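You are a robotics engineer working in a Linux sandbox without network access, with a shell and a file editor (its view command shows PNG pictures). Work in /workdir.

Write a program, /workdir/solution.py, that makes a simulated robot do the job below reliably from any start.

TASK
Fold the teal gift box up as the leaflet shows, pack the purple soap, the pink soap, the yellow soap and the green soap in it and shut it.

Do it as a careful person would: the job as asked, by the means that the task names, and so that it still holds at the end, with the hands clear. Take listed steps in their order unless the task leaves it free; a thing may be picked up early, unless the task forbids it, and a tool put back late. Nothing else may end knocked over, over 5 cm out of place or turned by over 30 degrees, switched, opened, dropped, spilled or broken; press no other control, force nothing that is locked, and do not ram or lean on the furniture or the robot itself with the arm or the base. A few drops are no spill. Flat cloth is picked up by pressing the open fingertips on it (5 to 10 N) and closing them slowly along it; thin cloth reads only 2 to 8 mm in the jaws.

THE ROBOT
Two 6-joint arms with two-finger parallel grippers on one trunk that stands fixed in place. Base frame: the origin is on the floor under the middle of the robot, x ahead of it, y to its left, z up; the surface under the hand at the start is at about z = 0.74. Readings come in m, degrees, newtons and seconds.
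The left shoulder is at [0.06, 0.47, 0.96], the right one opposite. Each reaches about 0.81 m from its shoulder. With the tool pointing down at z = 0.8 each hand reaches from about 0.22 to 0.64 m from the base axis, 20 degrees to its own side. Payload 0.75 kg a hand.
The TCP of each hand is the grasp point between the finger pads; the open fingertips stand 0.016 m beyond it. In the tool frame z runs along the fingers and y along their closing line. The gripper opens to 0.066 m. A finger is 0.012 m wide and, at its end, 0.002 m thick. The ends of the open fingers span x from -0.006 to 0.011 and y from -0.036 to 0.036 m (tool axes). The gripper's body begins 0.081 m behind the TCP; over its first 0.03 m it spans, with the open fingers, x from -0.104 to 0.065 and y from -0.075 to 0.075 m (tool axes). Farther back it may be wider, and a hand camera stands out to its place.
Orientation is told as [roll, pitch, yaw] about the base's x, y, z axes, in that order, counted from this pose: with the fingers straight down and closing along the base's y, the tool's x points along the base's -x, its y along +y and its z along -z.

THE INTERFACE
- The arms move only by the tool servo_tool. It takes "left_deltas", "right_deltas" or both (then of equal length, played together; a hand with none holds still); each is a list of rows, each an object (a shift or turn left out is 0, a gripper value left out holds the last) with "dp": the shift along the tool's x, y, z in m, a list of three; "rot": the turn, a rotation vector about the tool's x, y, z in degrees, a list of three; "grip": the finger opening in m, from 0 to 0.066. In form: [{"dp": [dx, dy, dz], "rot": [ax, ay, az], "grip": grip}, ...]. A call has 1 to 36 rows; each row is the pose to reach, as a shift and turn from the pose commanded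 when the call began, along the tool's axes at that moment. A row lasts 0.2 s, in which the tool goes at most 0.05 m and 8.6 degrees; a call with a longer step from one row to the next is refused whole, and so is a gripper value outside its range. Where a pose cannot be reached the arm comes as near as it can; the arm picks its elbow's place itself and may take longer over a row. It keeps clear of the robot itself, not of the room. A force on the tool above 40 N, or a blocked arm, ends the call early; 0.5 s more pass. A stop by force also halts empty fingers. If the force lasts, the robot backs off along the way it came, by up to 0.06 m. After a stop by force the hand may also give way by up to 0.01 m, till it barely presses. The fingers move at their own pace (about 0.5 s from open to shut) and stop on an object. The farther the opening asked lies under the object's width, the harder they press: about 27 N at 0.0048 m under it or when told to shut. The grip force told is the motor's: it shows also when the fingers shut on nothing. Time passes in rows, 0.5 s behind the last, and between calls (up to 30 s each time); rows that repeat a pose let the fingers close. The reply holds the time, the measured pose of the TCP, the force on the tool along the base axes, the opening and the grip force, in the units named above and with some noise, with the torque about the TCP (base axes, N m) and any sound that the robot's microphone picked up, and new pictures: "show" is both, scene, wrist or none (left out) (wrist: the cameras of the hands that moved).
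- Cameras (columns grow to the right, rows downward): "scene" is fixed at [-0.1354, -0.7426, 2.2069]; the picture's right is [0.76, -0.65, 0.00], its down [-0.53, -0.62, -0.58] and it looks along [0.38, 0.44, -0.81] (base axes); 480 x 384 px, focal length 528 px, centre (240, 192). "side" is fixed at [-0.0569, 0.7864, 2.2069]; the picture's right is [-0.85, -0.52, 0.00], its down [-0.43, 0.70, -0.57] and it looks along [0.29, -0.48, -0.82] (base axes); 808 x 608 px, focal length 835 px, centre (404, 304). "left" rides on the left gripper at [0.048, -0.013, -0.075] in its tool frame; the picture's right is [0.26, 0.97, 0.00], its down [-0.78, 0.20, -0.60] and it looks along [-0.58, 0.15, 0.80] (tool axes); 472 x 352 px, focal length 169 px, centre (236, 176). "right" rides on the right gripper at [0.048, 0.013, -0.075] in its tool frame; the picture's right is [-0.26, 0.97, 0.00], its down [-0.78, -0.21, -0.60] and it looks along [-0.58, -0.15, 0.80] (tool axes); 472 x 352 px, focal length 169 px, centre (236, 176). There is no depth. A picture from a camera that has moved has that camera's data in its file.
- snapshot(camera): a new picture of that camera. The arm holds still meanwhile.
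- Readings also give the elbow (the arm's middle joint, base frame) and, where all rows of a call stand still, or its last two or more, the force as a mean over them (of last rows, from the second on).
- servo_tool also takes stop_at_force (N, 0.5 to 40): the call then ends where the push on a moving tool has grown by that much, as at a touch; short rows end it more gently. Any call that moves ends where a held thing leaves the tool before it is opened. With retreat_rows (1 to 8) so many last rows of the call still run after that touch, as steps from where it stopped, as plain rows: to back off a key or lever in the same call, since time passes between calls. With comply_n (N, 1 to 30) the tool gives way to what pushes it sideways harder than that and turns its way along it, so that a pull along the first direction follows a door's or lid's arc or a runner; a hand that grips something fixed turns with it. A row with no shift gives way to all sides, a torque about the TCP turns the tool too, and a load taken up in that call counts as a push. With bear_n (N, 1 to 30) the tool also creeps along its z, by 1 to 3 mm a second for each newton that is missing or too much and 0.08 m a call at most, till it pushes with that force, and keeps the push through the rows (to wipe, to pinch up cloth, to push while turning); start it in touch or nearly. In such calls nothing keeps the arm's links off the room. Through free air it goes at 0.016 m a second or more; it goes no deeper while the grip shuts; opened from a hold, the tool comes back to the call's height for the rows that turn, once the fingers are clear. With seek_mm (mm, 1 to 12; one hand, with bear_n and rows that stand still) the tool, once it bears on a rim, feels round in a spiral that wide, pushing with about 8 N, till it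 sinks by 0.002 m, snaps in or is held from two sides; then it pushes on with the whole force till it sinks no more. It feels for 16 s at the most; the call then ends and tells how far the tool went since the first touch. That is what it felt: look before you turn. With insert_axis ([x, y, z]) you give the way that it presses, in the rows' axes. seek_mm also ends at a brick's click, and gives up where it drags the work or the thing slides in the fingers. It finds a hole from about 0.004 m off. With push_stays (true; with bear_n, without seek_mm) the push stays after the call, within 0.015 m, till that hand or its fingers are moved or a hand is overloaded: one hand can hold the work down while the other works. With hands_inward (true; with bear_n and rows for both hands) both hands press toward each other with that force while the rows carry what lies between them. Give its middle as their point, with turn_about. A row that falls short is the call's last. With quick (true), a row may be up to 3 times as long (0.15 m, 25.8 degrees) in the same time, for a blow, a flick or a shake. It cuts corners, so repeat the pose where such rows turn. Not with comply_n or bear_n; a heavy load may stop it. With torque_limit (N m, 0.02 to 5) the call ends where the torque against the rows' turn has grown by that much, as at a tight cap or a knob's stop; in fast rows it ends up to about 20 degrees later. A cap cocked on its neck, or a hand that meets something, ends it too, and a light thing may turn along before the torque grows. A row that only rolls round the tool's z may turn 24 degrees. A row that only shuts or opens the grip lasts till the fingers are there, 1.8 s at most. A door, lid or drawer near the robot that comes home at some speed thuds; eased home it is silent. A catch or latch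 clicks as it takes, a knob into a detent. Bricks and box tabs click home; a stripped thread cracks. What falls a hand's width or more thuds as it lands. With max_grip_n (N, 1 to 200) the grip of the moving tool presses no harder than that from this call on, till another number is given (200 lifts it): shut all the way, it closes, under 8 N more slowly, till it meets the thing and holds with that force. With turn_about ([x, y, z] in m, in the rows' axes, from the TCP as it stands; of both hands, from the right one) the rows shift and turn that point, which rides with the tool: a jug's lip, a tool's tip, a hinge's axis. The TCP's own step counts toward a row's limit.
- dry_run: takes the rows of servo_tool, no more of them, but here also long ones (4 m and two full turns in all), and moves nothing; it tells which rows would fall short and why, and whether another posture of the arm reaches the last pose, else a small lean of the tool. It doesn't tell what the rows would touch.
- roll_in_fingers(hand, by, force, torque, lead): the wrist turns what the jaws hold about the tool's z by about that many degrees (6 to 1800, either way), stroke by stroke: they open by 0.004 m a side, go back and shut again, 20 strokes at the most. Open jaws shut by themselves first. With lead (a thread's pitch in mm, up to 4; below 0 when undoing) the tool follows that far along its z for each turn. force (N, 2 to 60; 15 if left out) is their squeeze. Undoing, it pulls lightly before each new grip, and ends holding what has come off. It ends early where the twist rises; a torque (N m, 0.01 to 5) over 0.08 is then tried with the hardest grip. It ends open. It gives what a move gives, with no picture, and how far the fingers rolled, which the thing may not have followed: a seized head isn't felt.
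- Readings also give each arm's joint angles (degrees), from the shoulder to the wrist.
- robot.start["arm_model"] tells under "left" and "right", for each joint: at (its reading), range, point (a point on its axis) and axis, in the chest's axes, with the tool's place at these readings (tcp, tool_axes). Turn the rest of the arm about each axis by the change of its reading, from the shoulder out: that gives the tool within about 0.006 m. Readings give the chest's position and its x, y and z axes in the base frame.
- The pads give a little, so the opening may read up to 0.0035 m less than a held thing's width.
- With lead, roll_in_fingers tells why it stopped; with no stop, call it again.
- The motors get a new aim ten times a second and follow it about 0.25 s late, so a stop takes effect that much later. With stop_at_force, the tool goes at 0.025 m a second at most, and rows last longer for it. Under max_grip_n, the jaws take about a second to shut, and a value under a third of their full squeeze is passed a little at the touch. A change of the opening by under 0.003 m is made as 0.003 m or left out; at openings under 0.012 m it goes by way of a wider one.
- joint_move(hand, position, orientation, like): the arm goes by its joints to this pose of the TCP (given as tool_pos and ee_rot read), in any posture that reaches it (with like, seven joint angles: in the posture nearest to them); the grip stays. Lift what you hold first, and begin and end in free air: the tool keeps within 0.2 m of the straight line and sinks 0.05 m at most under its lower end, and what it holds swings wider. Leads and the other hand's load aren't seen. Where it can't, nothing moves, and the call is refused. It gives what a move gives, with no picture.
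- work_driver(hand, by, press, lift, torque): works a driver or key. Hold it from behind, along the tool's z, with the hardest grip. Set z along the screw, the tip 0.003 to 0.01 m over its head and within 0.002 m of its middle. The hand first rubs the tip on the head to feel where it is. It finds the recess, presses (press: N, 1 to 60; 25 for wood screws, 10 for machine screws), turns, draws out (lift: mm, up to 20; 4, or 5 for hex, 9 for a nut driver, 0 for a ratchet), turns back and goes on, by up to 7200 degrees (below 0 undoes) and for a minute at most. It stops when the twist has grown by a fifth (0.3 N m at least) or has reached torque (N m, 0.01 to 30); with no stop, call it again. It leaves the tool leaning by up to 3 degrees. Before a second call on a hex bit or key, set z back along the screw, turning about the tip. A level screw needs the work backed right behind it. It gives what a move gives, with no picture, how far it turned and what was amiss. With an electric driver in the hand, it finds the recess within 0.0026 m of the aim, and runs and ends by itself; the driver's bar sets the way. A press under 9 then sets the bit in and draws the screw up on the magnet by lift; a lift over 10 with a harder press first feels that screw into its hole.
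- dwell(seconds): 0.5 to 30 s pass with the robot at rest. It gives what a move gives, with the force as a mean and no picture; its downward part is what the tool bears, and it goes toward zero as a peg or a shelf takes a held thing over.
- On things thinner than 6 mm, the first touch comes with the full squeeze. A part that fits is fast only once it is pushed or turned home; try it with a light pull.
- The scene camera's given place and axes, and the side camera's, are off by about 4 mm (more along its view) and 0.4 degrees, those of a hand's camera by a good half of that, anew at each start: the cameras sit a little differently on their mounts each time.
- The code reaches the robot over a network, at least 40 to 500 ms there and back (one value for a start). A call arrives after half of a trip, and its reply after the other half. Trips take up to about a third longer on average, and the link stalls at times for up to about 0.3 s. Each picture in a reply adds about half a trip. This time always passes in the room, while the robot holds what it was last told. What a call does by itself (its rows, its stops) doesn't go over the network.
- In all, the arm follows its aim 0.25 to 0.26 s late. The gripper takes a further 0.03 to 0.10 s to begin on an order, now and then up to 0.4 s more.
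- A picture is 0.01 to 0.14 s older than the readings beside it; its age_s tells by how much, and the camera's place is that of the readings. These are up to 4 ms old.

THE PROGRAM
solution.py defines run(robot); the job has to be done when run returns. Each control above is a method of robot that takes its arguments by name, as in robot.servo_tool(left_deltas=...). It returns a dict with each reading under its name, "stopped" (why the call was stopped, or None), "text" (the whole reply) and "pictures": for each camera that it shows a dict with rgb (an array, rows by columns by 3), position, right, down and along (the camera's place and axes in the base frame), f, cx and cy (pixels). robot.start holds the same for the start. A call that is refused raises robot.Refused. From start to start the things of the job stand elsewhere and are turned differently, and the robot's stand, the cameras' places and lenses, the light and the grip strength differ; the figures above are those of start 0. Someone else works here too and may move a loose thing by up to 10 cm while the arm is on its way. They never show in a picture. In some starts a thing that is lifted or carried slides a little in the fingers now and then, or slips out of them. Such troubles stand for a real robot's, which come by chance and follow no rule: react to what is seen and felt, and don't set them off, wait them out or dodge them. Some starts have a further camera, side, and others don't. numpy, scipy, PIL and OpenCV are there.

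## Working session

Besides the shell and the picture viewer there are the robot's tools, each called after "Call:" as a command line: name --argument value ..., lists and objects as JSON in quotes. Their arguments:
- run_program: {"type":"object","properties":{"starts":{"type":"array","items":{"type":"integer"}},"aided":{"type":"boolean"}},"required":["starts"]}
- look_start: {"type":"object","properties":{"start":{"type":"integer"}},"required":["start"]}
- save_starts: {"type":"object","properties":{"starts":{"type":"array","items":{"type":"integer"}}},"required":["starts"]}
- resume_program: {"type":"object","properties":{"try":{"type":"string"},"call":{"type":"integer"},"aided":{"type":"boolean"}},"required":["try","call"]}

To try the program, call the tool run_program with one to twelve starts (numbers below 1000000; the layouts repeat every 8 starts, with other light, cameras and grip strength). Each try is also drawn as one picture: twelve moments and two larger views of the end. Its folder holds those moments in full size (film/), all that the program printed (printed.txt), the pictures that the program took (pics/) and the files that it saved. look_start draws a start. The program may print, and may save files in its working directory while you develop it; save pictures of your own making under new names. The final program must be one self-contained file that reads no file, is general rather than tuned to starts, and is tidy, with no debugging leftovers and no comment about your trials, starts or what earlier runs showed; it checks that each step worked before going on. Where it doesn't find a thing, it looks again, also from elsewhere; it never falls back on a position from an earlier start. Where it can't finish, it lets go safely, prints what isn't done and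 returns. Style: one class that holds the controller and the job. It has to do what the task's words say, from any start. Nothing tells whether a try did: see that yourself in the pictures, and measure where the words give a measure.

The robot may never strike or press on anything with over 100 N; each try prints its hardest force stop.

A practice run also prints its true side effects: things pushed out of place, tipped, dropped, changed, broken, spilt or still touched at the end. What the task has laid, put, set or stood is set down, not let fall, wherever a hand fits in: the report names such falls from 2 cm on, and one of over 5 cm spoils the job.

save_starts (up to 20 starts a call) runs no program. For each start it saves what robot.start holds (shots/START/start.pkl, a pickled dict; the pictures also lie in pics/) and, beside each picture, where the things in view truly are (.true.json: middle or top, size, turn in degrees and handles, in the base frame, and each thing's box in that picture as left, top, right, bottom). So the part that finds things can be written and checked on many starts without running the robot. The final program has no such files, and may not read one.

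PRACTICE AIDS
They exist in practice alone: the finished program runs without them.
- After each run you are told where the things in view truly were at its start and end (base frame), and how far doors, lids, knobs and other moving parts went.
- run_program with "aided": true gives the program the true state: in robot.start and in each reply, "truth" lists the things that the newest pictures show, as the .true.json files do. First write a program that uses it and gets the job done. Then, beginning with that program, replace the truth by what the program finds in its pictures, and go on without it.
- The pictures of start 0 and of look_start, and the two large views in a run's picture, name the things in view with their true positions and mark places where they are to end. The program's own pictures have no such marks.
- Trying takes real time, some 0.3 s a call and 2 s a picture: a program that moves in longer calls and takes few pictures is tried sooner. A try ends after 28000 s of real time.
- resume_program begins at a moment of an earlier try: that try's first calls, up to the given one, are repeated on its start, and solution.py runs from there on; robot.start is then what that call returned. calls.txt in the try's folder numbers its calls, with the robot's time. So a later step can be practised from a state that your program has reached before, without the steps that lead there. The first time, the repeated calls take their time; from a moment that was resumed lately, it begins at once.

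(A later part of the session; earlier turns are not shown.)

Call:
run_program --starts '[200000,311113,422226,533339,644452,755565,866678,977791,123460,234573,345681,456794]'

```text
start 200000: the program ran to its end; ended at 1024 s after 482 calls; force stops 0; side effects: none; picture: runs/105_start200000/film.png
truly, at the start (base frame, m): teal gift box middle [0.388, -0.002, 0.741], turned -101.0 degrees; purple soap middle [0.404, 0.27, 0.749], turned -46.0 degrees; teal gift box inside top [0.389, -0.002, 0.743], turned -101.0 degrees; pink soap middle [0.604, 0.185, 0.749], turned -60.0 degrees; yellow soap middle [0.395, -0.284, 0.749], turned -68.0 degrees; green soap middle [0.506, -0.23, 0.749], turned -107.0 degrees; teal gift box left side middle [0.413, 0.128, 0.741], turned to 0.0 degrees (shut 90.0, open 0.0); teal gift box left front ear middle [0.333, 0.143, 0.741], turned to 0.0 degrees (shut 90.0, open 0.0); teal gift box right side middle [0.363, -0.131, 0.741], turned to 0.0 degrees (shut 90.0, open 0.0); teal gift box right back ear middle [0.441, -0.146, 0.741], turned to 0.0 degrees (shut 90.0, open 0.0); teal gift box left back ear middle [0.49, 0.113, 0.741], turned to 0.0 degrees (shut 90.0, open 0.0); teal gift box right front ear middle [0.283, -0.116, 0.741], turned to 0.0 degrees (shut 90.0, open 0.0); teal gift box front wall middle [0.309, 0.013, 0.741], turned to -0.0 degrees (shut 90.0, open 0.0); teal gift box right lid wing middle [0.519, -0.151, 0.741], turned to 0.0 degrees (shut 90.0, open 0.0); teal gift box wall top middle [0.286, 0.018, 0.741], turned to -0.0 degrees (shut 90.0, open 0.0); teal gift box inner wall middle [0.263, 0.022, 0.741], turned to -0.0 degrees (shut 90.0, open 0.0)
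truly, at the end (base frame, m): teal gift box middle [0.366, 0.047, 0.741], turned -178.0 degrees; purple soap middle [0.388, 0.041, 0.752], turned -175.0 degrees; teal gift box inside top [0.366, 0.045, 0.743], turned -178.0 degrees; pink soap middle [0.44, 0.047, 0.752], turned -178.0 degrees; green soap middle [0.292, 0.04, 0.752], turned -178.0 degrees; teal gift box wall top middle [0.364, 0.103, 0.783], turned to 82.8 degrees (shut 90.0, open 0.0); teal gift box front wall middle [0.364, 0.106, 0.762], turned to 89.3 degrees (shut 90.0, open 0.0); teal gift box inner wall middle [0.364, 0.099, 0.763], turned to 96.1 degrees (shut 90.0, open 0.0); teal gift box lid flap middle [0.364, 0.094, 0.764], turned to 85.4 degrees (shut 90.0, open 0.0); teal gift box left front ear middle [0.45, 0.105, 0.762], turned to 89.5 degrees (shut 90.0, open 0.0); teal gift box lid middle [0.366, 0.04, 0.781], turned to 94.0 degrees (shut 90.0, open 0.0); teal gift box right front ear middle [0.278, 0.1, 0.762], turned to 89.5 degrees (shut 90.0, open 0.0); teal gift box left lid wing middle [0.471, 0.045, 0.767], turned to 97.9 degrees (shut 90.0, open 0.0); teal gift box left side middle [0.477, 0.05, 0.762], turned to 89.5 degrees (shut 90.0, open 0.0); teal gift box back wall middle [0.368, -0.013, 0.762], turned to 87.0 degrees (shut 90.0, open 0.0); teal gift box right lid wing middle [0.26, 0.039, 0.767], turned to 94.2 degrees (shut 90.0, open 0.0)
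truly, parts that move: teal gift box left side turns from 90 (shut) to 0 (open) degrees: 0 at the start, 0 to 131.4 on the way, 89.5 at the end; teal gift box left front ear turns from 90 (shut) to 0 (open) degrees: 0 at the start, 0 to 140.1 on the way, 89.5 at the end; teal gift box right side turns from 90 (shut) to 0 (open) degrees: 0 at the start, 0 to 128.2 on the way, 88.6 at the end; teal gift box right back ear turns from 90 (shut) to 0 (open) degrees: 0 at the start, 0 to 144.9 on the way, 91.9 at the end; teal gift box left back ear turns from 90 (shut) to 0 (open) degrees: 0 at the start, 0 to 144.8 on the way, 91.9 at the end; teal gift box right front ear turns from 90 (shut) to 0 (open) degrees: 0 at the start, 0 to 144.8 on the way, 89.5 at the end; teal gift box front wall turns from 90 (shut) to 0 (open) degrees: -0 at the start, -9.2 to 92.6 on the way, 89.3 at the end; teal gift box right lid wing turns from 90 (shut) to 0 (open) degrees: 0 at the start, 0 to 158.1 on the way, 94.2 at the end
The box is folded, packed and shut.

start 311113: the program ran to its end; ended at 1021 s after 523 calls; force stops 0; side effects: gift rose was dropped, not set down; pink soap was let fall 20 cm into its place; picture: runs/105_start311113/film.png
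truly, at the start (base frame, m): teal gift box middle [0.38, 0.002, 0.741], turned -94.0 degrees; purple soap middle [0.305, 0.281, 0.749], turned -85.0 degrees; teal gift box inside top [0.382, 0.001, 0.743], turned -94.0 degrees; pink soap middle [0.574, 0.206, 0.749], turned -94.0 degrees; yellow soap middle [0.306, -0.218, 0.749], turned -99.0 degrees; green soap middle [0.549, -0.213, 0.749], turned -49.0 degrees; teal gift box left side middle [0.39, 0.133, 0.741], turned to 0.0 degrees (shut 90.0, open 0.0); teal gift box left front ear middle [0.309, 0.139, 0.741], turned to 0.0 degrees (shut 90.0, open 0.0); teal gift box left back ear middle [0.469, 0.127, 0.741], turned to 0.0 degrees (shut 90.0, open 0.0); teal gift box right side middle [0.371, -0.13, 0.741], turned to 0.0 degrees (shut 90.0, open 0.0); teal gift box right back ear middle [0.45, -0.136, 0.741], turned to 0.0 degrees (shut 90.0, open 0.0); teal gift box right front ear middle [0.29, -0.124, 0.741], turned to 0.0 degrees (shut 90.0, open 0.0); teal gift box left lid wing middle [0.546, 0.112, 0.741], turned to 0.0 degrees (shut 90.0, open 0.0); teal gift box front wall middle [0.301, 0.007, 0.741], turned to -0.0 degrees (shut 90.0, open 0.0); teal gift box wall top middle [0.277, 0.009, 0.741], turned to -0.0 degrees (shut 90.0, open 0.0); teal gift box back wall middle [0.46, -0.004, 0.741], turned to -0.0 degrees (shut 90.0, open 0.0)
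truly, at the end (base frame, m): teal gift box middle [0.35, -0.006, 0.741], turned -91.0 degrees; purple soap middle [0.356, 0.019, 0.752], turned -92.0 degrees; teal gift box inside top [0.352, -0.006, 0.743], turned -91.0 degrees; pink soap middle [0.368, 0.128, 0.749], turned 83.0 degrees; yellow soap middle [0.311, -0.253, 0.749], turned -92.0 degrees; green soap middle [0.552, -0.255, 0.749], turned -91.0 degrees; teal gift box right lid wing middle [0.463, -0.115, 0.822], turned to 95.0 degrees (shut 90.0, open 0.0); teal gift box left lid wing middle [0.469, 0.096, 0.822], turned to 97.2 degrees (shut 90.0, open 0.0); teal gift box right side middle [0.347, -0.118, 0.762], turned to 89.6 degrees (shut 90.0, open 0.0); teal gift box left side middle [0.353, 0.105, 0.762], turned to 91.9 degrees (shut 90.0, open 0.0); teal gift box right back ear middle [0.405, -0.096, 0.762], turned to 85.7 degrees (shut 90.0, open 0.0); teal gift box left back ear middle [0.409, 0.08, 0.761], turned to 87.9 degrees (shut 90.0, open 0.0); teal gift box right front ear middle [0.292, -0.091, 0.762], turned to 89.5 degrees (shut 90.0, open 0.0); teal gift box left front ear middle [0.296, 0.081, 0.761], turned to 89.5 degrees (shut 90.0, open 0.0); teal gift box lid flap middle [0.506, -0.01, 0.864], turned to 67.0 degrees (shut 90.0, open 0.0); teal gift box lid middle [0.475, -0.009, 0.81], turned to 0.4 degrees (shut 90.0, open 0.0)
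truly, parts that move: teal gift box left side turns from 90 (shut) to 0 (open) degrees: 0 at the start, 0 to 131.4 on the way, 91.9 at the end; teal gift box left front ear turns from 90 (shut) to 0 (open) degrees: 0 at the start, 0 to 140.6 on the way, 89.5 at the end; teal gift box left back ear turns from 90 (shut) to 0 (open) degrees: 0 at the start, -0.2 to 143.7 on the way, 87.9 at the end; teal gift box right side turns from 90 (shut) to 0 (open) degrees: 0 at the start, -0.1 to 134.5 on the way, 89.6 at the end; teal gift box right back ear turns from 90 (shut) to 0 (open) degrees: 0 at the start, -0.7 to 144.4 on the way, 85.7 at the end; teal gift box right front ear turns from 90 (shut) to 0 (open) degrees: 0 at the start, 0 to 141.7 on the way, 89.5 at the end; teal gift box left lid wing turns from 90 (shut) to 0 (open) degrees: 0 at the start, 0 to 163.3 on the way, 97.2 at the end; teal gift box front wall turns from 90 (shut) to 0 (open) degrees: -0 at the start, -2.5 to 92.3 on the way, 89.3 at the end
pack soap: the left hand holds 0.0 mm
Giving up: the pink soap is not in the box. Not done: pack the soaps, shut the lid.

start 422226: the program ran to its end; ended at 1182 s after 503 calls; force stops 0; side effects: none; picture: runs/105_start422226/film.png
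truly, at the start (base frame, m): teal gift box middle [0.395, 0.04, 0.741], turned -89.0 degrees; purple soap middle [0.426, 0.257, 0.749], turned -124.0 degrees; teal gift box inside top [0.397, 0.04, 0.743], turned -89.0 degrees; pink soap middle [0.587, 0.273, 0.749], turned -65.0 degrees; yellow soap middle [0.304, -0.189, 0.749], turned -130.0 degrees; green soap middle [0.476, -0.22, 0.749], turned -68.0 degrees; teal gift box left front ear middle [0.311, 0.17, 0.741], turned to 0.0 degrees (shut 90.0, open 0.0); teal gift box left side middle [0.392, 0.172, 0.741], turned to 0.0 degrees (shut 90.0, open 0.0); teal gift box right front ear middle [0.317, -0.094, 0.741], turned to 0.0 degrees (shut 90.0, open 0.0); teal gift box front wall middle [0.316, 0.038, 0.741], turned to -0.0 degrees (shut 90.0, open 0.0); teal gift box wall top middle [0.292, 0.037, 0.741], turned to -0.0 degrees (shut 90.0, open 0.0); teal gift box inner wall middle [0.268, 0.037, 0.741], turned to -0.0 degrees (shut 90.0, open 0.0); teal gift box right side middle [0.399, -0.093, 0.741], turned to 0.0 degrees (shut 90.0, open 0.0); teal gift box left back ear middle [0.471, 0.173, 0.741], turned to 0.0 degrees (shut 90.0, open 0.0); teal gift box back wall middle [0.475, 0.041, 0.741], turned to -0.0 degrees (shut 90.0, open 0.0); teal gift box right back ear middle [0.478, -0.09, 0.741], turned to 0.0 degrees (shut 90.0, open 0.0)
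truly, at the end (base frame, m): teal gift box middle [0.371, 0.045, 0.741], turned 180.0 degrees; purple soap middle [0.397, 0.033, 0.752], turned -179.0 degrees; teal gift box inside top [0.371, 0.043, 0.743], turned 180.0 degrees; pink soap middle [0.445, 0.031, 0.752], turned 179.0 degrees; teal gift box wall top middle [0.371, 0.101, 0.783], turned to 83.1 degrees (shut 90.0, open 0.0); teal gift box front wall middle [0.371, 0.104, 0.762], turned to 89.3 degrees (shut 90.0, open 0.0); teal gift box inner wall middle [0.371, 0.097, 0.763], turned to 95.8 degrees (shut 90.0, open 0.0); teal gift box lid flap middle [0.371, 0.093, 0.764], turned to 85.2 degrees (shut 90.0, open 0.0); teal gift box left front ear middle [0.457, 0.1, 0.762], turned to 89.5 degrees (shut 90.0, open 0.0); teal gift box lid middle [0.371, 0.038, 0.781], turned to 94.3 degrees (shut 90.0, open 0.0); teal gift box back wall middle [0.371, -0.015, 0.762], turned to 87.0 degrees (shut 90.0, open 0.0); teal gift box left lid wing middle [0.477, 0.04, 0.766], turned to 93.1 degrees (shut 90.0, open 0.0); teal gift box left side middle [0.483, 0.044, 0.762], turned to 89.3 degrees (shut 90.0, open 0.0); teal gift box right side middle [0.26, 0.045, 0.762], turned to 89.3 degrees (shut 90.0, open 0.0); teal gift box left back ear middle [0.459, -0.011, 0.762], turned to 89.3 degrees (shut 90.0, open 0.0); box leaflet middle [0.787, 0.058, 0.873], turned -90.0 degrees
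truly, parts that move: teal gift box left front ear turns from 90 (shut) to 0 (open) degrees: 0 at the start, 0 to 142.7 on the way, 89.5 at the end; teal gift box left side turns from 90 (shut) to 0 (open) degrees: 0 at the start, 0 to 129.8 on the way, 89.3 at the end; teal gift box right front ear turns from 90 (shut) to 0 (open) degrees: 0 at the start, 0 to 143.7 on the way, 89.5 at the end; teal gift box front wall turns from 90 (shut) to 0 (open) degrees: -0 at the start, -4.2 to 92.4 on the way, 89.3 at the end; teal gift box wall top turns from 90 (shut) to 0 (open) degrees: -0 at the start, -3.7 to 94.5 on the way, 83.1 at the end; teal gift box inner wall turns from 90 (shut) to 0 (open) degrees: -0 at the start, -5.1 to 122.8 on the way, 95.8 at the end; teal gift box right side turns from 90 (shut) to 0 (open) degrees: 0 at the start, 0 to 127.8 on the way, 89.3 at the end; teal gift box left back ear turns from 90 (shut) to 0 (open) degrees: 0 at the start, 0 to 143.3 on the way, 89.3 at the end
pack soap: the left hand holds 0.0 mm
The box is folded, packed and shut.

start 533339: the program ran to its end; ended at 1132 s after 469 calls; force stops 0; side effects: none; picture: runs/105_start533339/film.png
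truly, at the start (base frame, m): teal gift box middle [0.385, -0.019, 0.741], turned -95.0 degrees; purple soap middle [0.331, 0.287, 0.749], turned -66.0 degrees; teal gift box inside top [0.387, -0.019, 0.743], turned -95.0 degrees; pink soap middle [0.508, 0.283, 0.749], turned -134.0 degrees; yellow soap middle [0.298, -0.246, 0.749], turned -104.0 degrees; green soap middle [0.415, -0.236, 0.749], turned -58.0 degrees; teal gift box left side middle [0.397, 0.113, 0.741], turned to 0.0 degrees (shut 90.0, open 0.0); teal gift box left front ear middle [0.316, 0.12, 0.741], turned to 0.0 degrees (shut 90.0, open 0.0); teal gift box left back ear middle [0.476, 0.105, 0.741], turned to 0.0 degrees (shut 90.0, open 0.0); teal gift box right front ear middle [0.292, -0.143, 0.741], turned to 0.0 degrees (shut 90.0, open 0.0); teal gift box right side middle [0.373, -0.15, 0.741], turned to 0.0 degrees (shut 90.0, open 0.0); teal gift box front wall middle [0.305, -0.011, 0.741], turned to -0.0 degrees (shut 90.0, open 0.0); teal gift box wall top middle [0.282, -0.009, 0.741], turned to -0.0 degrees (shut 90.0, open 0.0); teal gift box right back ear middle [0.451, -0.157, 0.741], turned to 0.0 degrees (shut 90.0, open 0.0); teal gift box left lid wing middle [0.552, 0.088, 0.741], turned to 0.0 degrees (shut 90.0, open 0.0); teal gift box inner wall middle [0.258, -0.007, 0.741], turned to -0.0 degrees (shut 90.0, open 0.0)
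truly, at the end (base frame, m): teal gift box middle [0.368, 0.047, 0.741], turned -178.0 degrees; purple soap middle [0.392, 0.046, 0.752], turned -179.0 degrees; teal gift box inside top [0.368, 0.045, 0.743], turned -178.0 degrees; pink soap middle [0.442, 0.05, 0.752], turned -178.0 degrees; yellow soap middle [0.344, 0.046, 0.752], turned -179.0 degrees; green soap middle [0.295, 0.044, 0.752], turned -180.0 degrees; teal gift box wall top middle [0.367, 0.103, 0.783], turned to 82.9 degrees (shut 90.0, open 0.0); teal gift box front wall middle [0.367, 0.106, 0.762], turned to 89.3 degrees (shut 90.0, open 0.0); teal gift box inner wall middle [0.367, 0.099, 0.763], turned to 96.0 degrees (shut 90.0, open 0.0); teal gift box lid flap middle [0.367, 0.094, 0.761], turned to 83.9 degrees (shut 90.0, open 0.0); teal gift box left front ear middle [0.453, 0.105, 0.762], turned to 89.5 degrees (shut 90.0, open 0.0); teal gift box lid middle [0.369, 0.04, 0.78], turned to 95.6 degrees (shut 90.0, open 0.0); teal gift box right front ear middle [0.281, 0.1, 0.762], turned to 89.5 degrees (shut 90.0, open 0.0); teal gift box left lid wing middle [0.474, 0.044, 0.765], turned to 94.8 degrees (shut 90.0, open 0.0); teal gift box left side middle [0.48, 0.05, 0.762], turned to 89.6 degrees (shut 90.0, open 0.0); teal gift box back wall middle [0.37, -0.013, 0.762], turned to 87.2 degrees (shut 90.0, open 0.0)
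truly, parts that move: teal gift box left side turns from 90 (shut) to 0 (open) degrees: 0 at the start, -0.1 to 129.9 on the way, 89.6 at the end; teal gift box left front ear turns from 90 (shut) to 0 (open) degrees: 0 at the start, 0 to 142.8 on the way, 89.5 at the end; teal gift box left back ear turns from 90 (shut) to 0 (open) degrees: 0 at the start, 0 to 143.7 on the way, 89.4 at the end; teal gift box right front ear turns from 90 (shut) to 0 (open) degrees: 0 at the start, 0 to 144 on the way, 89.5 at the end; teal gift box right side turns from 90 (shut) to 0 (open) degrees: 0 at the start, 0 to 131.4 on the way, 89.5 at the end; teal gift box front wall turns from 90 (shut) to 0 (open) degrees: -0 at the start, -7.2 to 92.4 on the way, 89.3 at the end; teal gift box wall top turns from 90 (shut) to 0 (open) degrees: -0 at the start, -2 to 94.1 on the way, 82.9 at the end; teal gift box right back ear turns from 90 (shut) to 0 (open) degrees: 0 at the start, 0 to 143 on the way, 89.3 at the end
park soap: the right hand holds 0.0 mm
The box is folded, packed and shut.

start 644452: the program ran to its end; ended at 989 s after 471 calls; force stops 0; side effects: none; picture: runs/105_start644452/film.png
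truly, at the start (base frame, m): teal gift box middle [0.387, 0.028, 0.741], turned -59.0 degrees; purple soap middle [0.434, 0.323, 0.749], turned -83.0 degrees; teal gift box inside top [0.388, 0.029, 0.743], turned -59.0 degrees; pink soap middle [0.551, 0.316, 0.749], turned -103.0 degrees; yellow soap middle [0.508, -0.168, 0.749], turned -112.0 degrees; green soap middle [0.603, -0.264, 0.749], turned -54.0 degrees; teal gift box right front ear middle [0.386, -0.127, 0.741], turned to 0.0 degrees (shut 90.0, open 0.0); teal gift box front wall middle [0.319, -0.014, 0.741], turned to -0.0 degrees (shut 90.0, open 0.0); teal gift box wall top middle [0.298, -0.026, 0.741], turned to -0.0 degrees (shut 90.0, open 0.0); teal gift box inner wall middle [0.278, -0.038, 0.741], turned to -0.0 degrees (shut 90.0, open 0.0); teal gift box left back ear middle [0.385, 0.182, 0.741], turned to 0.0 degrees (shut 90.0, open 0.0); teal gift box right side middle [0.456, -0.085, 0.741], turned to 0.0 degrees (shut 90.0, open 0.0); teal gift box left lid wing middle [0.457, 0.214, 0.741], turned to 0.0 degrees (shut 90.0, open 0.0); teal gift box left side middle [0.318, 0.141, 0.741], turned to 0.0 degrees (shut 90.0, open 0.0); teal gift box right back ear middle [0.523, -0.043, 0.741], turned to 0.0 degrees (shut 90.0, open 0.0); teal gift box back wall middle [0.455, 0.07, 0.741], turned to -0.0 degrees (shut 90.0, open 0.0)
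truly, at the end (base frame, m): teal gift box middle [0.368, 0.058, 0.741], turned -178.0 degrees; purple soap middle [0.394, 0.051, 0.752], turned -179.0 degrees; teal gift box inside top [0.368, 0.057, 0.743], turned -178.0 degrees; pink soap middle [0.443, 0.054, 0.752], turned -178.0 degrees; yellow soap middle [0.345, 0.053, 0.752], turned -177.0 degrees; green soap middle [0.298, 0.053, 0.752], turned -176.0 degrees; teal gift box wall top middle [0.366, 0.114, 0.783], turned to 83.1 degrees (shut 90.0, open 0.0); teal gift box front wall middle [0.366, 0.118, 0.762], turned to 89.3 degrees (shut 90.0, open 0.0); teal gift box inner wall middle [0.366, 0.11, 0.763], turned to 95.8 degrees (shut 90.0, open 0.0); teal gift box lid flap middle [0.366, 0.106, 0.764], turned to 85.2 degrees (shut 90.0, open 0.0); teal gift box left front ear middle [0.452, 0.118, 0.762], turned to 89.5 degrees (shut 90.0, open 0.0); teal gift box lid middle [0.368, 0.051, 0.781], turned to 94.2 degrees (shut 90.0, open 0.0); teal gift box left lid wing middle [0.474, 0.058, 0.766], turned to 94.9 degrees (shut 90.0, open 0.0); teal gift box left side middle [0.48, 0.063, 0.762], turned to 89.3 degrees (shut 90.0, open 0.0); teal gift box back wall middle [0.371, -0.002, 0.762], turned to 87.0 degrees (shut 90.0, open 0.0); teal gift box right lid wing middle [0.263, 0.049, 0.766], turned to 96.5 degrees (shut 90.0, open 0.0)
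truly, parts that move: teal gift box right front ear turns from 90 (shut) to 0 (open) degrees: 0 at the start, 0 to 141.7 on the way, 89.5 at the end; teal gift box front wall turns from 90 (shut) to 0 (open) degrees: -0 at the start, -2.6 to 92.5 on the way, 89.3 at the end; teal gift box wall top turns from 90 (shut) to 0 (open) degrees: -0 at the start, -0 to 94.4 on the way, 83.1 at the end; teal gift box inner wall turns from 90 (shut) to 0 (open) degrees: -0 at the start, -0.2 to 123.3 on the way, 95.8 at the end; teal gift box left back ear turns from 90 (shut) to 0 (open) degrees: 0 at the start, -0.5 to 144.3 on the way, 89.5 at the end; teal gift box right side turns from 90 (shut) to 0 (open) degrees: 0 at the start, -0.1 to 131.3 on the way, 89.5 at the end; teal gift box left lid wing turns from 90 (shut) to 0 (open) degrees: 0 at the start, 0 to 159.4 on the way, 94.9 at the end; teal gift box left side turns from 90 (shut) to 0 (open) degrees: 0 at the start, -0.1 to 127.1 on the way, 89.3 at the end
The box is folded, packed and shut.

start 755565: the program ran to its end; ended at 1024 s after 485 calls; force stops 0; side effects: none; picture: runs/105_start755565/film.png
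truly, at the start (base frame, m): teal gift box middle [0.403, 0.03, 0.741], turned -87.0 degrees; purple soap middle [0.4, 0.305, 0.749], turned -98.0 degrees; teal gift box inside top [0.404, 0.03, 0.743], turned -87.0 degrees; pink soap middle [0.583, 0.272, 0.749], turned -66.0 degrees; yellow soap middle [0.308, -0.215, 0.749], turned -73.0 degrees; green soap middle [0.587, -0.198, 0.749], turned -85.0 degrees; teal gift box right front ear middle [0.329, -0.107, 0.741], turned to 0.0 degrees (shut 90.0, open 0.0); teal gift box right side middle [0.41, -0.102, 0.741], turned to 0.0 degrees (shut 90.0, open 0.0); teal gift box front wall middle [0.323, 0.025, 0.741], turned to -0.0 degrees (shut 90.0, open 0.0); teal gift box wall top middle [0.299, 0.024, 0.741], turned to -0.0 degrees (shut 90.0, open 0.0); teal gift box inner wall middle [0.276, 0.023, 0.741], turned to -0.0 degrees (shut 90.0, open 0.0); teal gift box right back ear middle [0.489, -0.097, 0.741], turned to 0.0 degrees (shut 90.0, open 0.0); teal gift box back wall middle [0.482, 0.034, 0.741], turned to -0.0 degrees (shut 90.0, open 0.0); teal gift box left front ear middle [0.314, 0.157, 0.741], turned to 0.0 degrees (shut 90.0, open 0.0); teal gift box right lid wing middle [0.566, -0.083, 0.741], turned to 0.0 degrees (shut 90.0, open 0.0); teal gift box left side middle [0.395, 0.162, 0.741], turned to 0.0 degrees (shut 90.0, open 0.0)
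truly, at the end (base frame, m): teal gift box middle [0.369, 0.051, 0.741], turned -178.0 degrees; teal gift box inside top [0.369, 0.049, 0.743], turned -178.0 degrees; yellow soap middle [0.346, 0.046, 0.752], turned -179.0 degrees; green soap middle [0.298, 0.042, 0.752], turned -178.0 degrees; teal gift box wall top middle [0.367, 0.107, 0.783], turned to 82.2 degrees (shut 90.0, open 0.0); teal gift box front wall middle [0.367, 0.11, 0.762], turned to 89.3 degrees (shut 90.0, open 0.0); teal gift box inner wall middle [0.367, 0.103, 0.763], turned to 96.7 degrees (shut 90.0, open 0.0); teal gift box lid flap middle [0.368, 0.098, 0.764], turned to 85.5 degrees (shut 90.0, open 0.0); teal gift box left front ear middle [0.453, 0.11, 0.762], turned to 89.5 degrees (shut 90.0, open 0.0); teal gift box lid middle [0.37, 0.043, 0.782], turned to 93.9 degrees (shut 90.0, open 0.0); teal gift box right front ear middle [0.281, 0.103, 0.762], turned to 89.5 degrees (shut 90.0, open 0.0); teal gift box left lid wing middle [0.474, 0.05, 0.767], turned to 97.9 degrees (shut 90.0, open 0.0); teal gift box left side middle [0.481, 0.055, 0.762], turned to 89.4 degrees (shut 90.0, open 0.0); teal gift box back wall middle [0.372, -0.01, 0.762], turned to 87.0 degrees (shut 90.0, open 0.0); teal gift box right side middle [0.258, 0.046, 0.762], turned to 89.4 degrees (shut 90.0, open 0.0); teal gift box left back ear middle [0.46, -0.002, 0.762], turned to 89.3 degrees (shut 90.0, open 0.0)
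truly, parts that move: teal gift box right front ear turns from 90 (shut) to 0 (open) degrees: 0 at the start, 0 to 143.6 on the way, 89.5 at the end; teal gift box right side turns from 90 (shut) to 0 (open) degrees: 0 at the start, -0.1 to 131.5 on the way, 89.4 at the end; teal gift box front wall turns from 90 (shut) to 0 (open) degrees: -0 at the start, -2.9 to 92.5 on the way, 89.3 at the end; teal gift box wall top turns from 90 (shut) to 0 (open) degrees: -0 at the start, -2.8 to 94.1 on the way, 82.2 at the end; teal gift box inner wall turns from 90 (shut) to 0 (open) degrees: -0 at the start, -5.6 to 123.3 on the way, 96.7 at the end; teal gift box right back ear turns from 90 (shut) to 0 (open) degrees: 0 at the start, -0.5 to 144.6 on the way, 89.3 at the end; teal gift box back wall turns from 90 (shut) to 0 (open) degrees: -0 at the start, -0.7 to 90.7 on the way, 87 at the end; teal gift box left front ear turns from 90 (shut) to 0 (open) degrees: 0 at the start, 0 to 139.2 on the way, 89.5 at the end
The box is folded, packed and shut.

start 866678: the program ran to its end; ended at 1114 s after 488 calls; force stops 0; side effects: none; picture: runs/105_start866678/film.png
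truly, at the start (base frame, m): teal gift box middle [0.401, 0.014, 0.741], turned -93.0 degrees; purple soap middle [0.382, 0.235, 0.749], turned -72.0 degrees; teal gift box inside top [0.403, 0.014, 0.743], turned -93.0 degrees; pink soap middle [0.556, 0.277, 0.749], turned -66.0 degrees; yellow soap middle [0.467, -0.233, 0.749], turned -88.0 degrees; green soap middle [0.616, -0.274, 0.749], turned -95.0 degrees; teal gift box right front ear middle [0.313, -0.113, 0.741], turned to 0.0 degrees (shut 90.0, open 0.0); teal gift box right side middle [0.394, -0.118, 0.741], turned to 0.0 degrees (shut 90.0, open 0.0); teal gift box left front ear middle [0.327, 0.15, 0.741], turned to 0.0 degrees (shut 90.0, open 0.0); teal gift box left side middle [0.409, 0.146, 0.741], turned to 0.0 degrees (shut 90.0, open 0.0); teal gift box right back ear middle [0.473, -0.122, 0.741], turned to 0.0 degrees (shut 90.0, open 0.0); teal gift box front wall middle [0.322, 0.018, 0.741], turned to -0.0 degrees (shut 90.0, open 0.0); teal gift box wall top middle [0.298, 0.02, 0.741], turned to -0.0 degrees (shut 90.0, open 0.0); teal gift box inner wall middle [0.274, 0.021, 0.741], turned to -0.0 degrees (shut 90.0, open 0.0); teal gift box left back ear middle [0.487, 0.141, 0.741], turned to 0.0 degrees (shut 90.0, open 0.0); teal gift box back wall middle [0.481, 0.009, 0.741], turned to -0.0 degrees (shut 90.0, open 0.0)
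truly, at the end (base frame, m): teal gift box middle [0.365, 0.048, 0.741], turned -178.0 degrees; purple soap middle [0.388, 0.039, 0.752], turned -174.0 degrees; teal gift box inside top [0.365, 0.046, 0.743], turned -178.0 degrees; pink soap middle [0.438, 0.045, 0.752], turned -178.0 degrees; yellow soap middle [0.34, 0.041, 0.752], turned -179.0 degrees; green soap middle [0.289, 0.039, 0.752], turned -178.0 degrees; teal gift box wall top middle [0.363, 0.104, 0.783], turned to 82.3 degrees (shut 90.0, open 0.0); teal gift box front wall middle [0.363, 0.107, 0.762], turned to 89.3 degrees (shut 90.0, open 0.0); teal gift box inner wall middle [0.363, 0.1, 0.763], turned to 96.6 degrees (shut 90.0, open 0.0); teal gift box lid flap middle [0.363, 0.096, 0.765], turned to 86.0 degrees (shut 90.0, open 0.0); teal gift box left front ear middle [0.449, 0.106, 0.762], turned to 89.5 degrees (shut 90.0, open 0.0); teal gift box lid middle [0.365, 0.041, 0.782], turned to 93.4 degrees (shut 90.0, open 0.0); teal gift box right front ear middle [0.277, 0.101, 0.762], turned to 89.5 degrees (shut 90.0, open 0.0); teal gift box left lid wing middle [0.47, 0.046, 0.767], turned to 95.4 degrees (shut 90.0, open 0.0); teal gift box left side middle [0.476, 0.051, 0.762], turned to 89.4 degrees (shut 90.0, open 0.0); teal gift box back wall middle [0.366, -0.012, 0.762], turned to 86.9 degrees (shut 90.0, open 0.0)
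truly, parts that move: teal gift box right front ear turns from 90 (shut) to 0 (open) degrees: 0 at the start, 0 to 143.6 on the way, 89.5 at the end; teal gift box right side turns from 90 (shut) to 0 (open) degrees: 0 at the start, 0 to 128.4 on the way, 88.6 at the end; teal gift box left front ear turns from 90 (shut) to 0 (open) degrees: 0 at the start, 0 to 142.8 on the way, 89.5 at the end; teal gift box left side turns from 90 (shut) to 0 (open) degrees: 0 at the start, 0 to 130.9 on the way, 89.4 at the end; teal gift box right back ear turns from 90 (shut) to 0 (open) degrees: 0 at the start, -0.3 to 144.3 on the way, 91.8 at the end; teal gift box front wall turns from 90 (shut) to 0 (open) degrees: -0 at the start, -3.3 to 92.3 on the way, 89.3 at the end; teal gift box wall top turns from 90 (shut) to 0 (open) degrees: -0 at the start, -2.7 to 94 on the way, 82.3 at the end; teal gift box inner wall turns from 90 (shut) to 0 (open) degrees: -0 at the start, -5.7 to 121.9 on the way, 96.6 at the end
pack soap: the left hand holds 0.0 mm
The box is folded, packed and shut.

start 977791: the program ran to its end; ended at 1050 s after 498 calls; force stops 0; side effects: none; picture: runs/105_start977791/film.png
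truly, at the start (base frame, m): teal gift box middle [0.402, -0.002, 0.741], turned -84.0 degrees; purple soap middle [0.443, 0.202, 0.749], turned -75.0 degrees; teal gift box inside top [0.404, -0.002, 0.743], turned -84.0 degrees; pink soap middle [0.613, 0.293, 0.749], turned -123.0 degrees; yellow soap middle [0.379, -0.273, 0.749], turned -95.0 degrees; green soap middle [0.563, -0.224, 0.749], turned -65.0 degrees; teal gift box left front ear middle [0.307, 0.121, 0.741], turned to 0.0 degrees (shut 90.0, open 0.0); teal gift box right front ear middle [0.335, -0.142, 0.741], turned to 0.0 degrees (shut 90.0, open 0.0); teal gift box left side middle [0.388, 0.13, 0.741], turned to 0.0 degrees (shut 90.0, open 0.0); teal gift box right side middle [0.416, -0.133, 0.741], turned to 0.0 degrees (shut 90.0, open 0.0); teal gift box right back ear middle [0.494, -0.125, 0.741], turned to 0.0 degrees (shut 90.0, open 0.0); teal gift box left back ear middle [0.467, 0.137, 0.741], turned to 0.0 degrees (shut 90.0, open 0.0); teal gift box front wall middle [0.323, -0.01, 0.741], turned to -0.0 degrees (shut 90.0, open 0.0); teal gift box wall top middle [0.299, -0.013, 0.741], turned to -0.0 degrees (shut 90.0, open 0.0); teal gift box inner wall middle [0.276, -0.015, 0.741], turned to -0.0 degrees (shut 90.0, open 0.0); teal gift box right lid wing middle [0.571, -0.107, 0.741], turned to 0.0 degrees (shut 90.0, open 0.0)
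truly, at the end (base frame, m): teal gift box middle [0.367, 0.046, 0.741], turned -176.0 degrees; purple soap middle [0.393, 0.041, 0.752], turned -176.0 degrees; pink soap middle [0.441, 0.047, 0.752], turned -176.0 degrees; yellow soap middle [0.347, 0.036, 0.752], turned -178.0 degrees; green soap middle [0.294, 0.037, 0.752], turned -178.0 degrees; teal gift box wall top middle [0.364, 0.102, 0.783], turned to 82.8 degrees (shut 90.0, open 0.0); teal gift box front wall middle [0.364, 0.105, 0.762], turned to 89.3 degrees (shut 90.0, open 0.0); teal gift box lid flap middle [0.364, 0.094, 0.766], turned to 86.1 degrees (shut 90.0, open 0.0); teal gift box inner wall middle [0.364, 0.098, 0.763], turned to 96.1 degrees (shut 90.0, open 0.0); teal gift box lid middle [0.368, 0.039, 0.782], turned to 93.3 degrees (shut 90.0, open 0.0); teal gift box right front ear middle [0.278, 0.096, 0.762], turned to 89.5 degrees (shut 90.0, open 0.0); teal gift box left lid wing middle [0.472, 0.048, 0.767], turned to 98.7 degrees (shut 90.0, open 0.0); teal gift box left side middle [0.479, 0.053, 0.762], turned to 89.7 degrees (shut 90.0, open 0.0); teal gift box back wall middle [0.371, -0.014, 0.762], turned to 86.9 degrees (shut 90.0, open 0.0); teal gift box right lid wing middle [0.262, 0.035, 0.767], turned to 93.7 degrees (shut 90.0, open 0.0); teal gift box left back ear middle [0.459, -0.004, 0.762], turned to 89.3 degrees (shut 90.0, open 0.0)
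truly, parts that move: teal gift box left front ear turns from 90 (shut) to 0 (open) degrees: 0 at the start, 0 to 142.6 on the way, 89.5 at the end; teal gift box right front ear turns from 90 (shut) to 0 (open) degrees: 0 at the start, 0 to 142.5 on the way, 89.5 at the end; teal gift box left side turns from 90 (shut) to 0 (open) degrees: 0 at the start, -0.1 to 132.1 on the way, 89.7 at the end; teal gift box right side turns from 90 (shut) to 0 (open) degrees: 0 at the start, -0.1 to 130.4 on the way, 88.6 at the end; teal gift box right back ear turns from 90 (shut) to 0 (open) degrees: 0 at the start, -0.2 to 144.3 on the way, 93.4 at the end; teal gift box left back ear turns from 90 (shut) to 0 (open) degrees: 0 at the start, 0 to 144.2 on the way, 89.3 at the end; teal gift box front wall turns from 90 (shut) to 0 (open) degrees: -0 at the start, -5.4 to 92.4 on the way, 89.3 at the end; teal gift box wall top turns from 90 (shut) to 0 (open) degrees: -0 at the start, -3 to 94.1 on the way, 82.8 at the end
pack soap: the left hand holds 0.0 mm
The box is folded, packed and shut.

start 123460: the program ran to its end; ended at 732 s after 333 calls; force stops 1, the hardest at 40 N; side effects: none; picture: runs/105_start123460/film.png
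truly, at the start (base frame, m): teal gift box middle [0.387, 0.028, 0.741], turned -59.0 degrees; purple soap middle [0.434, 0.323, 0.749], turned -83.0 degrees; teal gift box inside top [0.388, 0.029, 0.743], turned -59.0 degrees; pink soap middle [0.551, 0.316, 0.749], turned -103.0 degrees; yellow soap middle [0.508, -0.168, 0.749], turned -112.0 degrees; green soap middle [0.603, -0.264, 0.749], turned -54.0 degrees; teal gift box left side middle [0.318, 0.141, 0.741], turned to 0.0 degrees (shut 90.0, open 0.0); teal gift box inner wall middle [0.278, -0.038, 0.741], turned to -0.0 degrees (shut 90.0, open 0.0); teal gift box wall top middle [0.298, -0.026, 0.741], turned to -0.0 degrees (shut 90.0, open 0.0); teal gift box left back ear middle [0.385, 0.182, 0.741], turned to 0.0 degrees (shut 90.0, open 0.0); teal gift box front wall middle [0.319, -0.014, 0.741], turned to -0.0 degrees (shut 90.0, open 0.0); teal gift box left front ear middle [0.249, 0.098, 0.741], turned to -0.0 degrees (shut 90.0, open 0.0); teal gift box right front ear middle [0.386, -0.127, 0.741], turned to 0.0 degrees (shut 90.0, open 0.0); teal gift box left lid wing middle [0.457, 0.214, 0.741], turned to 0.0 degrees (shut 90.0, open 0.0); teal gift box back wall middle [0.455, 0.07, 0.741], turned to -0.0 degrees (shut 90.0, open 0.0); teal gift box right side middle [0.456, -0.085, 0.741], turned to 0.0 degrees (shut 90.0, open 0.0)
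truly, at the end (base frame, m): teal gift box middle [0.408, 0.013, 0.742], turned -95.0 degrees; purple soap middle [0.434, 0.323, 0.749], turned -83.0 degrees; teal gift box inside top [0.41, 0.013, 0.743], turned -95.0 degrees; pink soap middle [0.551, 0.316, 0.749], turned -103.0 degrees; yellow soap middle [0.502, -0.24, 0.749], turned -89.0 degrees; green soap middle [0.603, -0.264, 0.749], turned -54.0 degrees; teal gift box left front ear middle [0.359, 0.111, 0.769], turned to 84.0 degrees (shut 90.0, open 0.0); teal gift box left side middle [0.419, 0.13, 0.761], turned to 72.2 degrees (shut 90.0, open 0.0); teal gift box right side middle [0.397, -0.103, 0.762], turned to 76.6 degrees (shut 90.0, open 0.0); teal gift box right front ear middle [0.341, -0.073, 0.767], turned to 84.3 degrees (shut 90.0, open 0.0); teal gift box right back ear middle [0.457, -0.086, 0.767], turned to 84.5 degrees (shut 90.0, open 0.0); teal gift box left back ear middle [0.475, 0.102, 0.768], turned to 85.0 degrees (shut 90.0, open 0.0); teal gift box inner wall middle [0.323, 0.021, 0.801], turned to 7.1 degrees (shut 90.0, open 0.0); teal gift box wall top middle [0.324, 0.021, 0.778], turned to 27.6 degrees (shut 90.0, open 0.0); teal gift box front wall middle [0.337, 0.019, 0.758], turned to 53.4 degrees (shut 90.0, open 0.0); teal gift box right lid wing middle [0.553, -0.124, 0.742], turned to 1.4 degrees (shut 90.0, open 0.0)
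truly, parts that move: teal gift box left side turns from 90 (shut) to 0 (open) degrees: 0 at the start, 0 to 126.1 on the way, 72.2 at the end; teal gift box inner wall turns from 90 (shut) to 0 (open) degrees: -0 at the start, -0 to 25.4 on the way, 7.1 at the end; teal gift box wall top turns from 90 (shut) to 0 (open) degrees: -0 at the start, -0 to 62.8 on the way, 27.6 at the end; teal gift box left back ear turns from 90 (shut) to 0 (open) degrees: 0 at the start, 0 to 144.6 on the way, 85 at the end; teal gift box front wall turns from 90 (shut) to 0 (open) degrees: -0 at the start, -2.1 to 93.2 on the way, 53.4 at the end; teal gift box left front ear turns from 90 (shut) to 0 (open) degrees: -0 at the start, -0 to 141.9 on the way, 84 at the end; teal gift box right front ear turns from 90 (shut) to 0 (open) degrees: 0 at the start, 0 to 142.3 on the way, 84.3 at the end; teal gift box left lid wing turns from 90 (shut) to 0 (open) degrees: 0 at the start, 0 to 0.3 on the way, 0.3 at the end
lock front: the arm was stopped in row 5 (left hand): the force on the tool passed its limit at 40 N (the readings are from after the stop); the commanded pose is now the measured one
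lock front: the left hand holds 4.8 mm
lock front: the left hand holds 3.4 mm
lock front: the left hand holds 5.1 mm
Giving up: the front does not stay folded. Not done: roll the inner wall over, fold the lid's flaps, fold the back wall up, pack the soaps, shut the lid.

start 234573: the program ran to its end; ended at 1245 s after 482 calls; force stops 0; side effects: none; picture: runs/105_start234573/film.png
truly, at the start (base frame, m): teal gift box middle [0.403, 0.03, 0.741], turned -87.0 degrees; purple soap middle [0.4, 0.305, 0.749], turned -98.0 degrees; teal gift box inside top [0.404, 0.03, 0.743], turned -87.0 degrees; pink soap middle [0.583, 0.272, 0.749], turned -66.0 degrees; yellow soap middle [0.308, -0.215, 0.749], turned -73.0 degrees; green soap middle [0.587, -0.198, 0.749], turned -85.0 degrees; teal gift box right front ear middle [0.329, -0.106, 0.741], turned to 0.0 degrees (shut 90.0, open 0.0); teal gift box right side middle [0.41, -0.102, 0.741], turned to 0.0 degrees (shut 90.0, open 0.0); teal gift box front wall middle [0.323, 0.025, 0.741], turned to -0.0 degrees (shut 90.0, open 0.0); teal gift box wall top middle [0.299, 0.024, 0.741], turned to -0.0 degrees (shut 90.0, open 0.0); teal gift box inner wall middle [0.276, 0.023, 0.741], turned to -0.0 degrees (shut 90.0, open 0.0); teal gift box right back ear middle [0.489, -0.097, 0.741], turned to 0.0 degrees (shut 90.0, open 0.0); teal gift box back wall middle [0.482, 0.034, 0.741], turned to -0.0 degrees (shut 90.0, open 0.0); teal gift box right lid wing middle [0.566, -0.083, 0.741], turned to 0.0 degrees (shut 90.0, open 0.0); teal gift box left front ear middle [0.314, 0.157, 0.741], turned to 0.0 degrees (shut 90.0, open 0.0); teal gift box left side middle [0.395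, 0.162, 0.741], turned to 0.0 degrees (shut 90.0, open 0.0)
truly, at the end (base frame, m): teal gift box middle [0.373, 0.053, 0.741], turned -177.0 degrees; purple soap middle [0.401, 0.051, 0.752], turned -175.0 degrees; teal gift box inside top [0.373, 0.051, 0.743], turned -177.0 degrees; pink soap middle [0.448, 0.05, 0.752], turned -177.0 degrees; yellow soap middle [0.351, 0.045, 0.752], turned -177.0 degrees; green soap middle [0.301, 0.049, 0.752], turned -177.0 degrees; teal gift box wall top middle [0.37, 0.109, 0.783], turned to 82.6 degrees (shut 90.0, open 0.0); teal gift box front wall middle [0.37, 0.112, 0.762], turned to 89.3 degrees (shut 90.0, open 0.0); teal gift box inner wall middle [0.37, 0.105, 0.763], turned to 96.3 degrees (shut 90.0, open 0.0); teal gift box lid flap middle [0.371, 0.101, 0.765], turned to 85.9 degrees (shut 90.0, open 0.0); teal gift box left front ear middle [0.456, 0.113, 0.762], turned to 89.5 degrees (shut 90.0, open 0.0); teal gift box lid middle [0.374, 0.046, 0.782], turned to 93.5 degrees (shut 90.0, open 0.0); teal gift box right front ear middle [0.284, 0.104, 0.762], turned to 89.5 degrees (shut 90.0, open 0.0); teal gift box left lid wing middle [0.478, 0.054, 0.767], turned to 97.1 degrees (shut 90.0, open 0.0); teal gift box left side middle [0.485, 0.059, 0.762], turned to 89.7 degrees (shut 90.0, open 0.0); teal gift box back wall middle [0.376, -0.007, 0.762], turned to 86.9 degrees (shut 90.0, open 0.0)
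truly, parts that move: teal gift box right front ear turns from 90 (shut) to 0 (open) degrees: 0 at the start, 0 to 142.3 on the way, 89.5 at the end; teal gift box right side turns from 90 (shut) to 0 (open) degrees: 0 at the start, -0.1 to 132.5 on the way, 88.7 at the end; teal gift box front wall turns from 90 (shut) to 0 (open) degrees: -0 at the start, -3 to 92.5 on the way, 89.3 at the end; teal gift box wall top turns from 90 (shut) to 0 (open) degrees: -0 at the start, -3.6 to 94.1 on the way, 82.6 at the end; teal gift box inner wall turns from 90 (shut) to 0 (open) degrees: -0 at the start, -6.6 to 121.4 on the way, 96.3 at the end; teal gift box right back ear turns from 90 (shut) to 0 (open) degrees: 0 at the start, -0.2 to 143.1 on the way, 92.9 at the end; teal gift box back wall turns from 90 (shut) to 0 (open) degrees: -0 at the start, -1.3 to 90.7 on the way, 86.9 at the end; teal gift box right lid wing turns from 90 (shut) to 0 (open) degrees: 0 at the start, 0 to 154.4 on the way, 91.7 at the end
The box is folded, packed and shut.

start 345681: the program ran to its end; ended at 1072 s after 495 calls; force stops 0; side effects: none; picture: runs/105_start345681/film.png
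truly, at the start (base frame, m): teal gift box middle [0.38, 0.002, 0.741], turned -94.0 degrees; purple soap middle [0.305, 0.281, 0.749], turned -85.0 degrees; teal gift box inside top [0.382, 0.001, 0.743], turned -94.0 degrees; pink soap middle [0.574, 0.206, 0.749], turned -94.0 degrees; yellow soap middle [0.306, -0.218, 0.749], turned -99.0 degrees; green soap middle [0.549, -0.213, 0.749], turned -49.0 degrees; teal gift box right front ear middle [0.29, -0.124, 0.741], turned to 0.0 degrees (shut 90.0, open 0.0); teal gift box right side middle [0.371, -0.13, 0.741], turned to 0.0 degrees (shut 90.0, open 0.0); teal gift box left side middle [0.39, 0.133, 0.741], turned to 0.0 degrees (shut 90.0, open 0.0); teal gift box right back ear middle [0.45, -0.136, 0.741], turned to 0.0 degrees (shut 90.0, open 0.0); teal gift box left front ear middle [0.309, 0.139, 0.741], turned to 0.0 degrees (shut 90.0, open 0.0); teal gift box front wall middle [0.301, 0.007, 0.741], turned to -0.0 degrees (shut 90.0, open 0.0); teal gift box wall top middle [0.277, 0.009, 0.741], turned to -0.0 degrees (shut 90.0, open 0.0); teal gift box left back ear middle [0.469, 0.127, 0.741], turned to 0.0 degrees (shut 90.0, open 0.0); teal gift box inner wall middle [0.254, 0.011, 0.741], turned to -0.0 degrees (shut 90.0, open 0.0); teal gift box back wall middle [0.46, -0.004, 0.741], turned to -0.0 degrees (shut 90.0, open 0.0)
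truly, at the end (base frame, m): teal gift box middle [0.371, 0.052, 0.741], turned -178.0 degrees; purple soap middle [0.394, 0.049, 0.752], turned -179.0 degrees; teal gift box inside top [0.371, 0.05, 0.743], turned -178.0 degrees; pink soap middle [0.445, 0.05, 0.752], turned -178.0 degrees; green soap middle [0.297, 0.047, 0.752], turned -179.0 degrees; teal gift box wall top middle [0.369, 0.108, 0.783], turned to 82.3 degrees (shut 90.0, open 0.0); teal gift box front wall middle [0.368, 0.111, 0.762], turned to 89.3 degrees (shut 90.0, open 0.0); teal gift box lid flap middle [0.369, 0.1, 0.766], turned to 86.4 degrees (shut 90.0, open 0.0); teal gift box inner wall middle [0.369, 0.104, 0.763], turned to 96.6 degrees (shut 90.0, open 0.0); teal gift box left front ear middle [0.455, 0.111, 0.762], turned to 89.5 degrees (shut 90.0, open 0.0); teal gift box lid middle [0.371, 0.045, 0.783], turned to 92.9 degrees (shut 90.0, open 0.0); teal gift box right front ear middle [0.283, 0.104, 0.762], turned to 89.5 degrees (shut 90.0, open 0.0); teal gift box left lid wing middle [0.476, 0.051, 0.768], turned to 98.5 degrees (shut 90.0, open 0.0); teal gift box left side middle [0.482, 0.056, 0.762], turned to 89.5 degrees (shut 90.0, open 0.0); teal gift box back wall middle [0.373, -0.008, 0.762], turned to 86.9 degrees (shut 90.0, open 0.0); teal gift box right lid wing middle [0.266, 0.043, 0.768], turned to 98.5 degrees (shut 90.0, open 0.0)
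truly, parts that move: teal gift box right front ear turns from 90 (shut) to 0 (open) degrees: 0 at the start, 0 to 141.6 on the way, 89.5 at the end; teal gift box right side turns from 90 (shut) to 0 (open) degrees: 0 at the start, -0.1 to 129.9 on the way, 88.5 at the end; teal gift box left side turns from 90 (shut) to 0 (open) degrees: 0 at the start, -0.1 to 130.2 on the way, 89.5 at the end; teal gift box right back ear turns from 90 (shut) to 0 (open) degrees: 0 at the start, 0 to 144 on the way, 92.7 at the end; teal gift box left front ear turns from 90 (shut) to 0 (open) degrees: 0 at the start, 0 to 144.1 on the way, 89.5 at the end; teal gift box front wall turns from 90 (shut) to 0 (open) degrees: -0 at the start, -3.5 to 92.5 on the way, 89.3 at the end; teal gift box wall top turns from 90 (shut) to 0 (open) degrees: -0 at the start, -3.9 to 94.1 on the way, 82.3 at the end; teal gift box left back ear turns from 90 (shut) to 0 (open) degrees: 0 at the start, 0 to 144.2 on the way, 92.7 at the end
The box is folded, packed and shut.

start 456794: the program ran to its end; ended at 1102 s after 480 calls; force stops 0; side effects: none; picture: runs/105_start456794/film.png
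truly, at the start (base frame, m): teal gift box middle [0.395, 0.04, 0.741], turned -89.0 degrees; purple soap middle [0.426, 0.257, 0.749], turned -124.0 degrees; teal gift box inside top [0.397, 0.04, 0.743], turned -89.0 degrees; pink soap middle [0.587, 0.273, 0.749], turned -65.0 degrees; yellow soap middle [0.304, -0.189, 0.749], turned -130.0 degrees; green soap middle [0.476, -0.22, 0.749], turned -68.0 degrees; teal gift box right front ear middle [0.317, -0.094, 0.741], turned to 0.0 degrees (shut 90.0, open 0.0); teal gift box left front ear middle [0.311, 0.17, 0.741], turned to 0.0 degrees (shut 90.0, open 0.0); teal gift box right side middle [0.399, -0.093, 0.741], turned to 0.0 degrees (shut 90.0, open 0.0); teal gift box left side middle [0.392, 0.172, 0.741], turned to 0.0 degrees (shut 90.0, open 0.0); teal gift box front wall middle [0.316, 0.038, 0.741], turned to -0.0 degrees (shut 90.0, open 0.0); teal gift box wall top middle [0.292, 0.037, 0.741], turned to -0.0 degrees (shut 90.0, open 0.0); teal gift box inner wall middle [0.268, 0.037, 0.741], turned to -0.0 degrees (shut 90.0, open 0.0); teal gift box left back ear middle [0.471, 0.173, 0.741], turned to 0.0 degrees (shut 90.0, open 0.0); teal gift box right back ear middle [0.478, -0.09, 0.741], turned to 0.0 degrees (shut 90.0, open 0.0); teal gift box back wall middle [0.475, 0.041, 0.741], turned to -0.0 degrees (shut 90.0, open 0.0)
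truly, at the end (base frame, m): teal gift box middle [0.374, 0.049, 0.741], turned -178.0 degrees; purple soap middle [0.4, 0.043, 0.752], turned -178.0 degrees; teal gift box inside top [0.375, 0.047, 0.743], turned -178.0 degrees; pink soap middle [0.448, 0.045, 0.752], turned -177.0 degrees; yellow soap middle [0.352, 0.043, 0.752], turned -178.0 degrees; green soap middle [0.302, 0.044, 0.752], turned -178.0 degrees; teal gift box wall top middle [0.372, 0.105, 0.783], turned to 82.9 degrees (shut 90.0, open 0.0); teal gift box front wall middle [0.372, 0.108, 0.762], turned to 89.3 degrees (shut 90.0, open 0.0); teal gift box lid flap middle [0.373, 0.096, 0.766], turned to 86.0 degrees (shut 90.0, open 0.0); teal gift box inner wall middle [0.373, 0.101, 0.763], turned to 96.0 degrees (shut 90.0, open 0.0); teal gift box left front ear middle [0.458, 0.107, 0.762], turned to 89.5 degrees (shut 90.0, open 0.0); teal gift box lid middle [0.375, 0.041, 0.782], turned to 93.3 degrees (shut 90.0, open 0.0); teal gift box right front ear middle [0.287, 0.101, 0.762], turned to 89.5 degrees (shut 90.0, open 0.0); teal gift box left lid wing middle [0.48, 0.048, 0.767], turned to 97.3 degrees (shut 90.0, open 0.0); teal gift box back wall middle [0.377, -0.012, 0.762], turned to 86.9 degrees (shut 90.0, open 0.0); teal gift box left side middle [0.486, 0.053, 0.762], turned to 89.7 degrees (shut 90.0, open 0.0)
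truly, parts that move: teal gift box right front ear turns from 90 (shut) to 0 (open) degrees: 0 at the start, -0.5 to 138.9 on the way, 89.5 at the end; teal gift box left front ear turns from 90 (shut) to 0 (open) degrees: 0 at the start, 0 to 144.1 on the way, 89.5 at the end; teal gift box right side turns from 90 (shut) to 0 (open) degrees: 0 at the start, -0.1 to 131.9 on the way, 88.6 at the end; teal gift box left side turns from 90 (shut) to 0 (open) degrees: 0 at the start, 0 to 131.8 on the way, 89.7 at the end; teal gift box front wall turns from 90 (shut) to 0 (open) degrees: -0 at the start, -6.6 to 92.3 on the way, 89.3 at the end; teal gift box wall top turns from 90 (shut) to 0 (open) degrees: -0 at the start, -3.5 to 94 on the way, 82.9 at the end; teal gift box inner wall turns from 90 (shut) to 0 (open) degrees: -0 at the start, -6.8 to 121.8 on the way, 96 at the end; teal gift box left back ear turns from 90 (shut) to 0 (open) degrees: 0 at the start, -0.7 to 143.8 on the way, 92.2 at the end
park soap: the right hand holds 0.8 mm
The box is folded, packed and shut.
```

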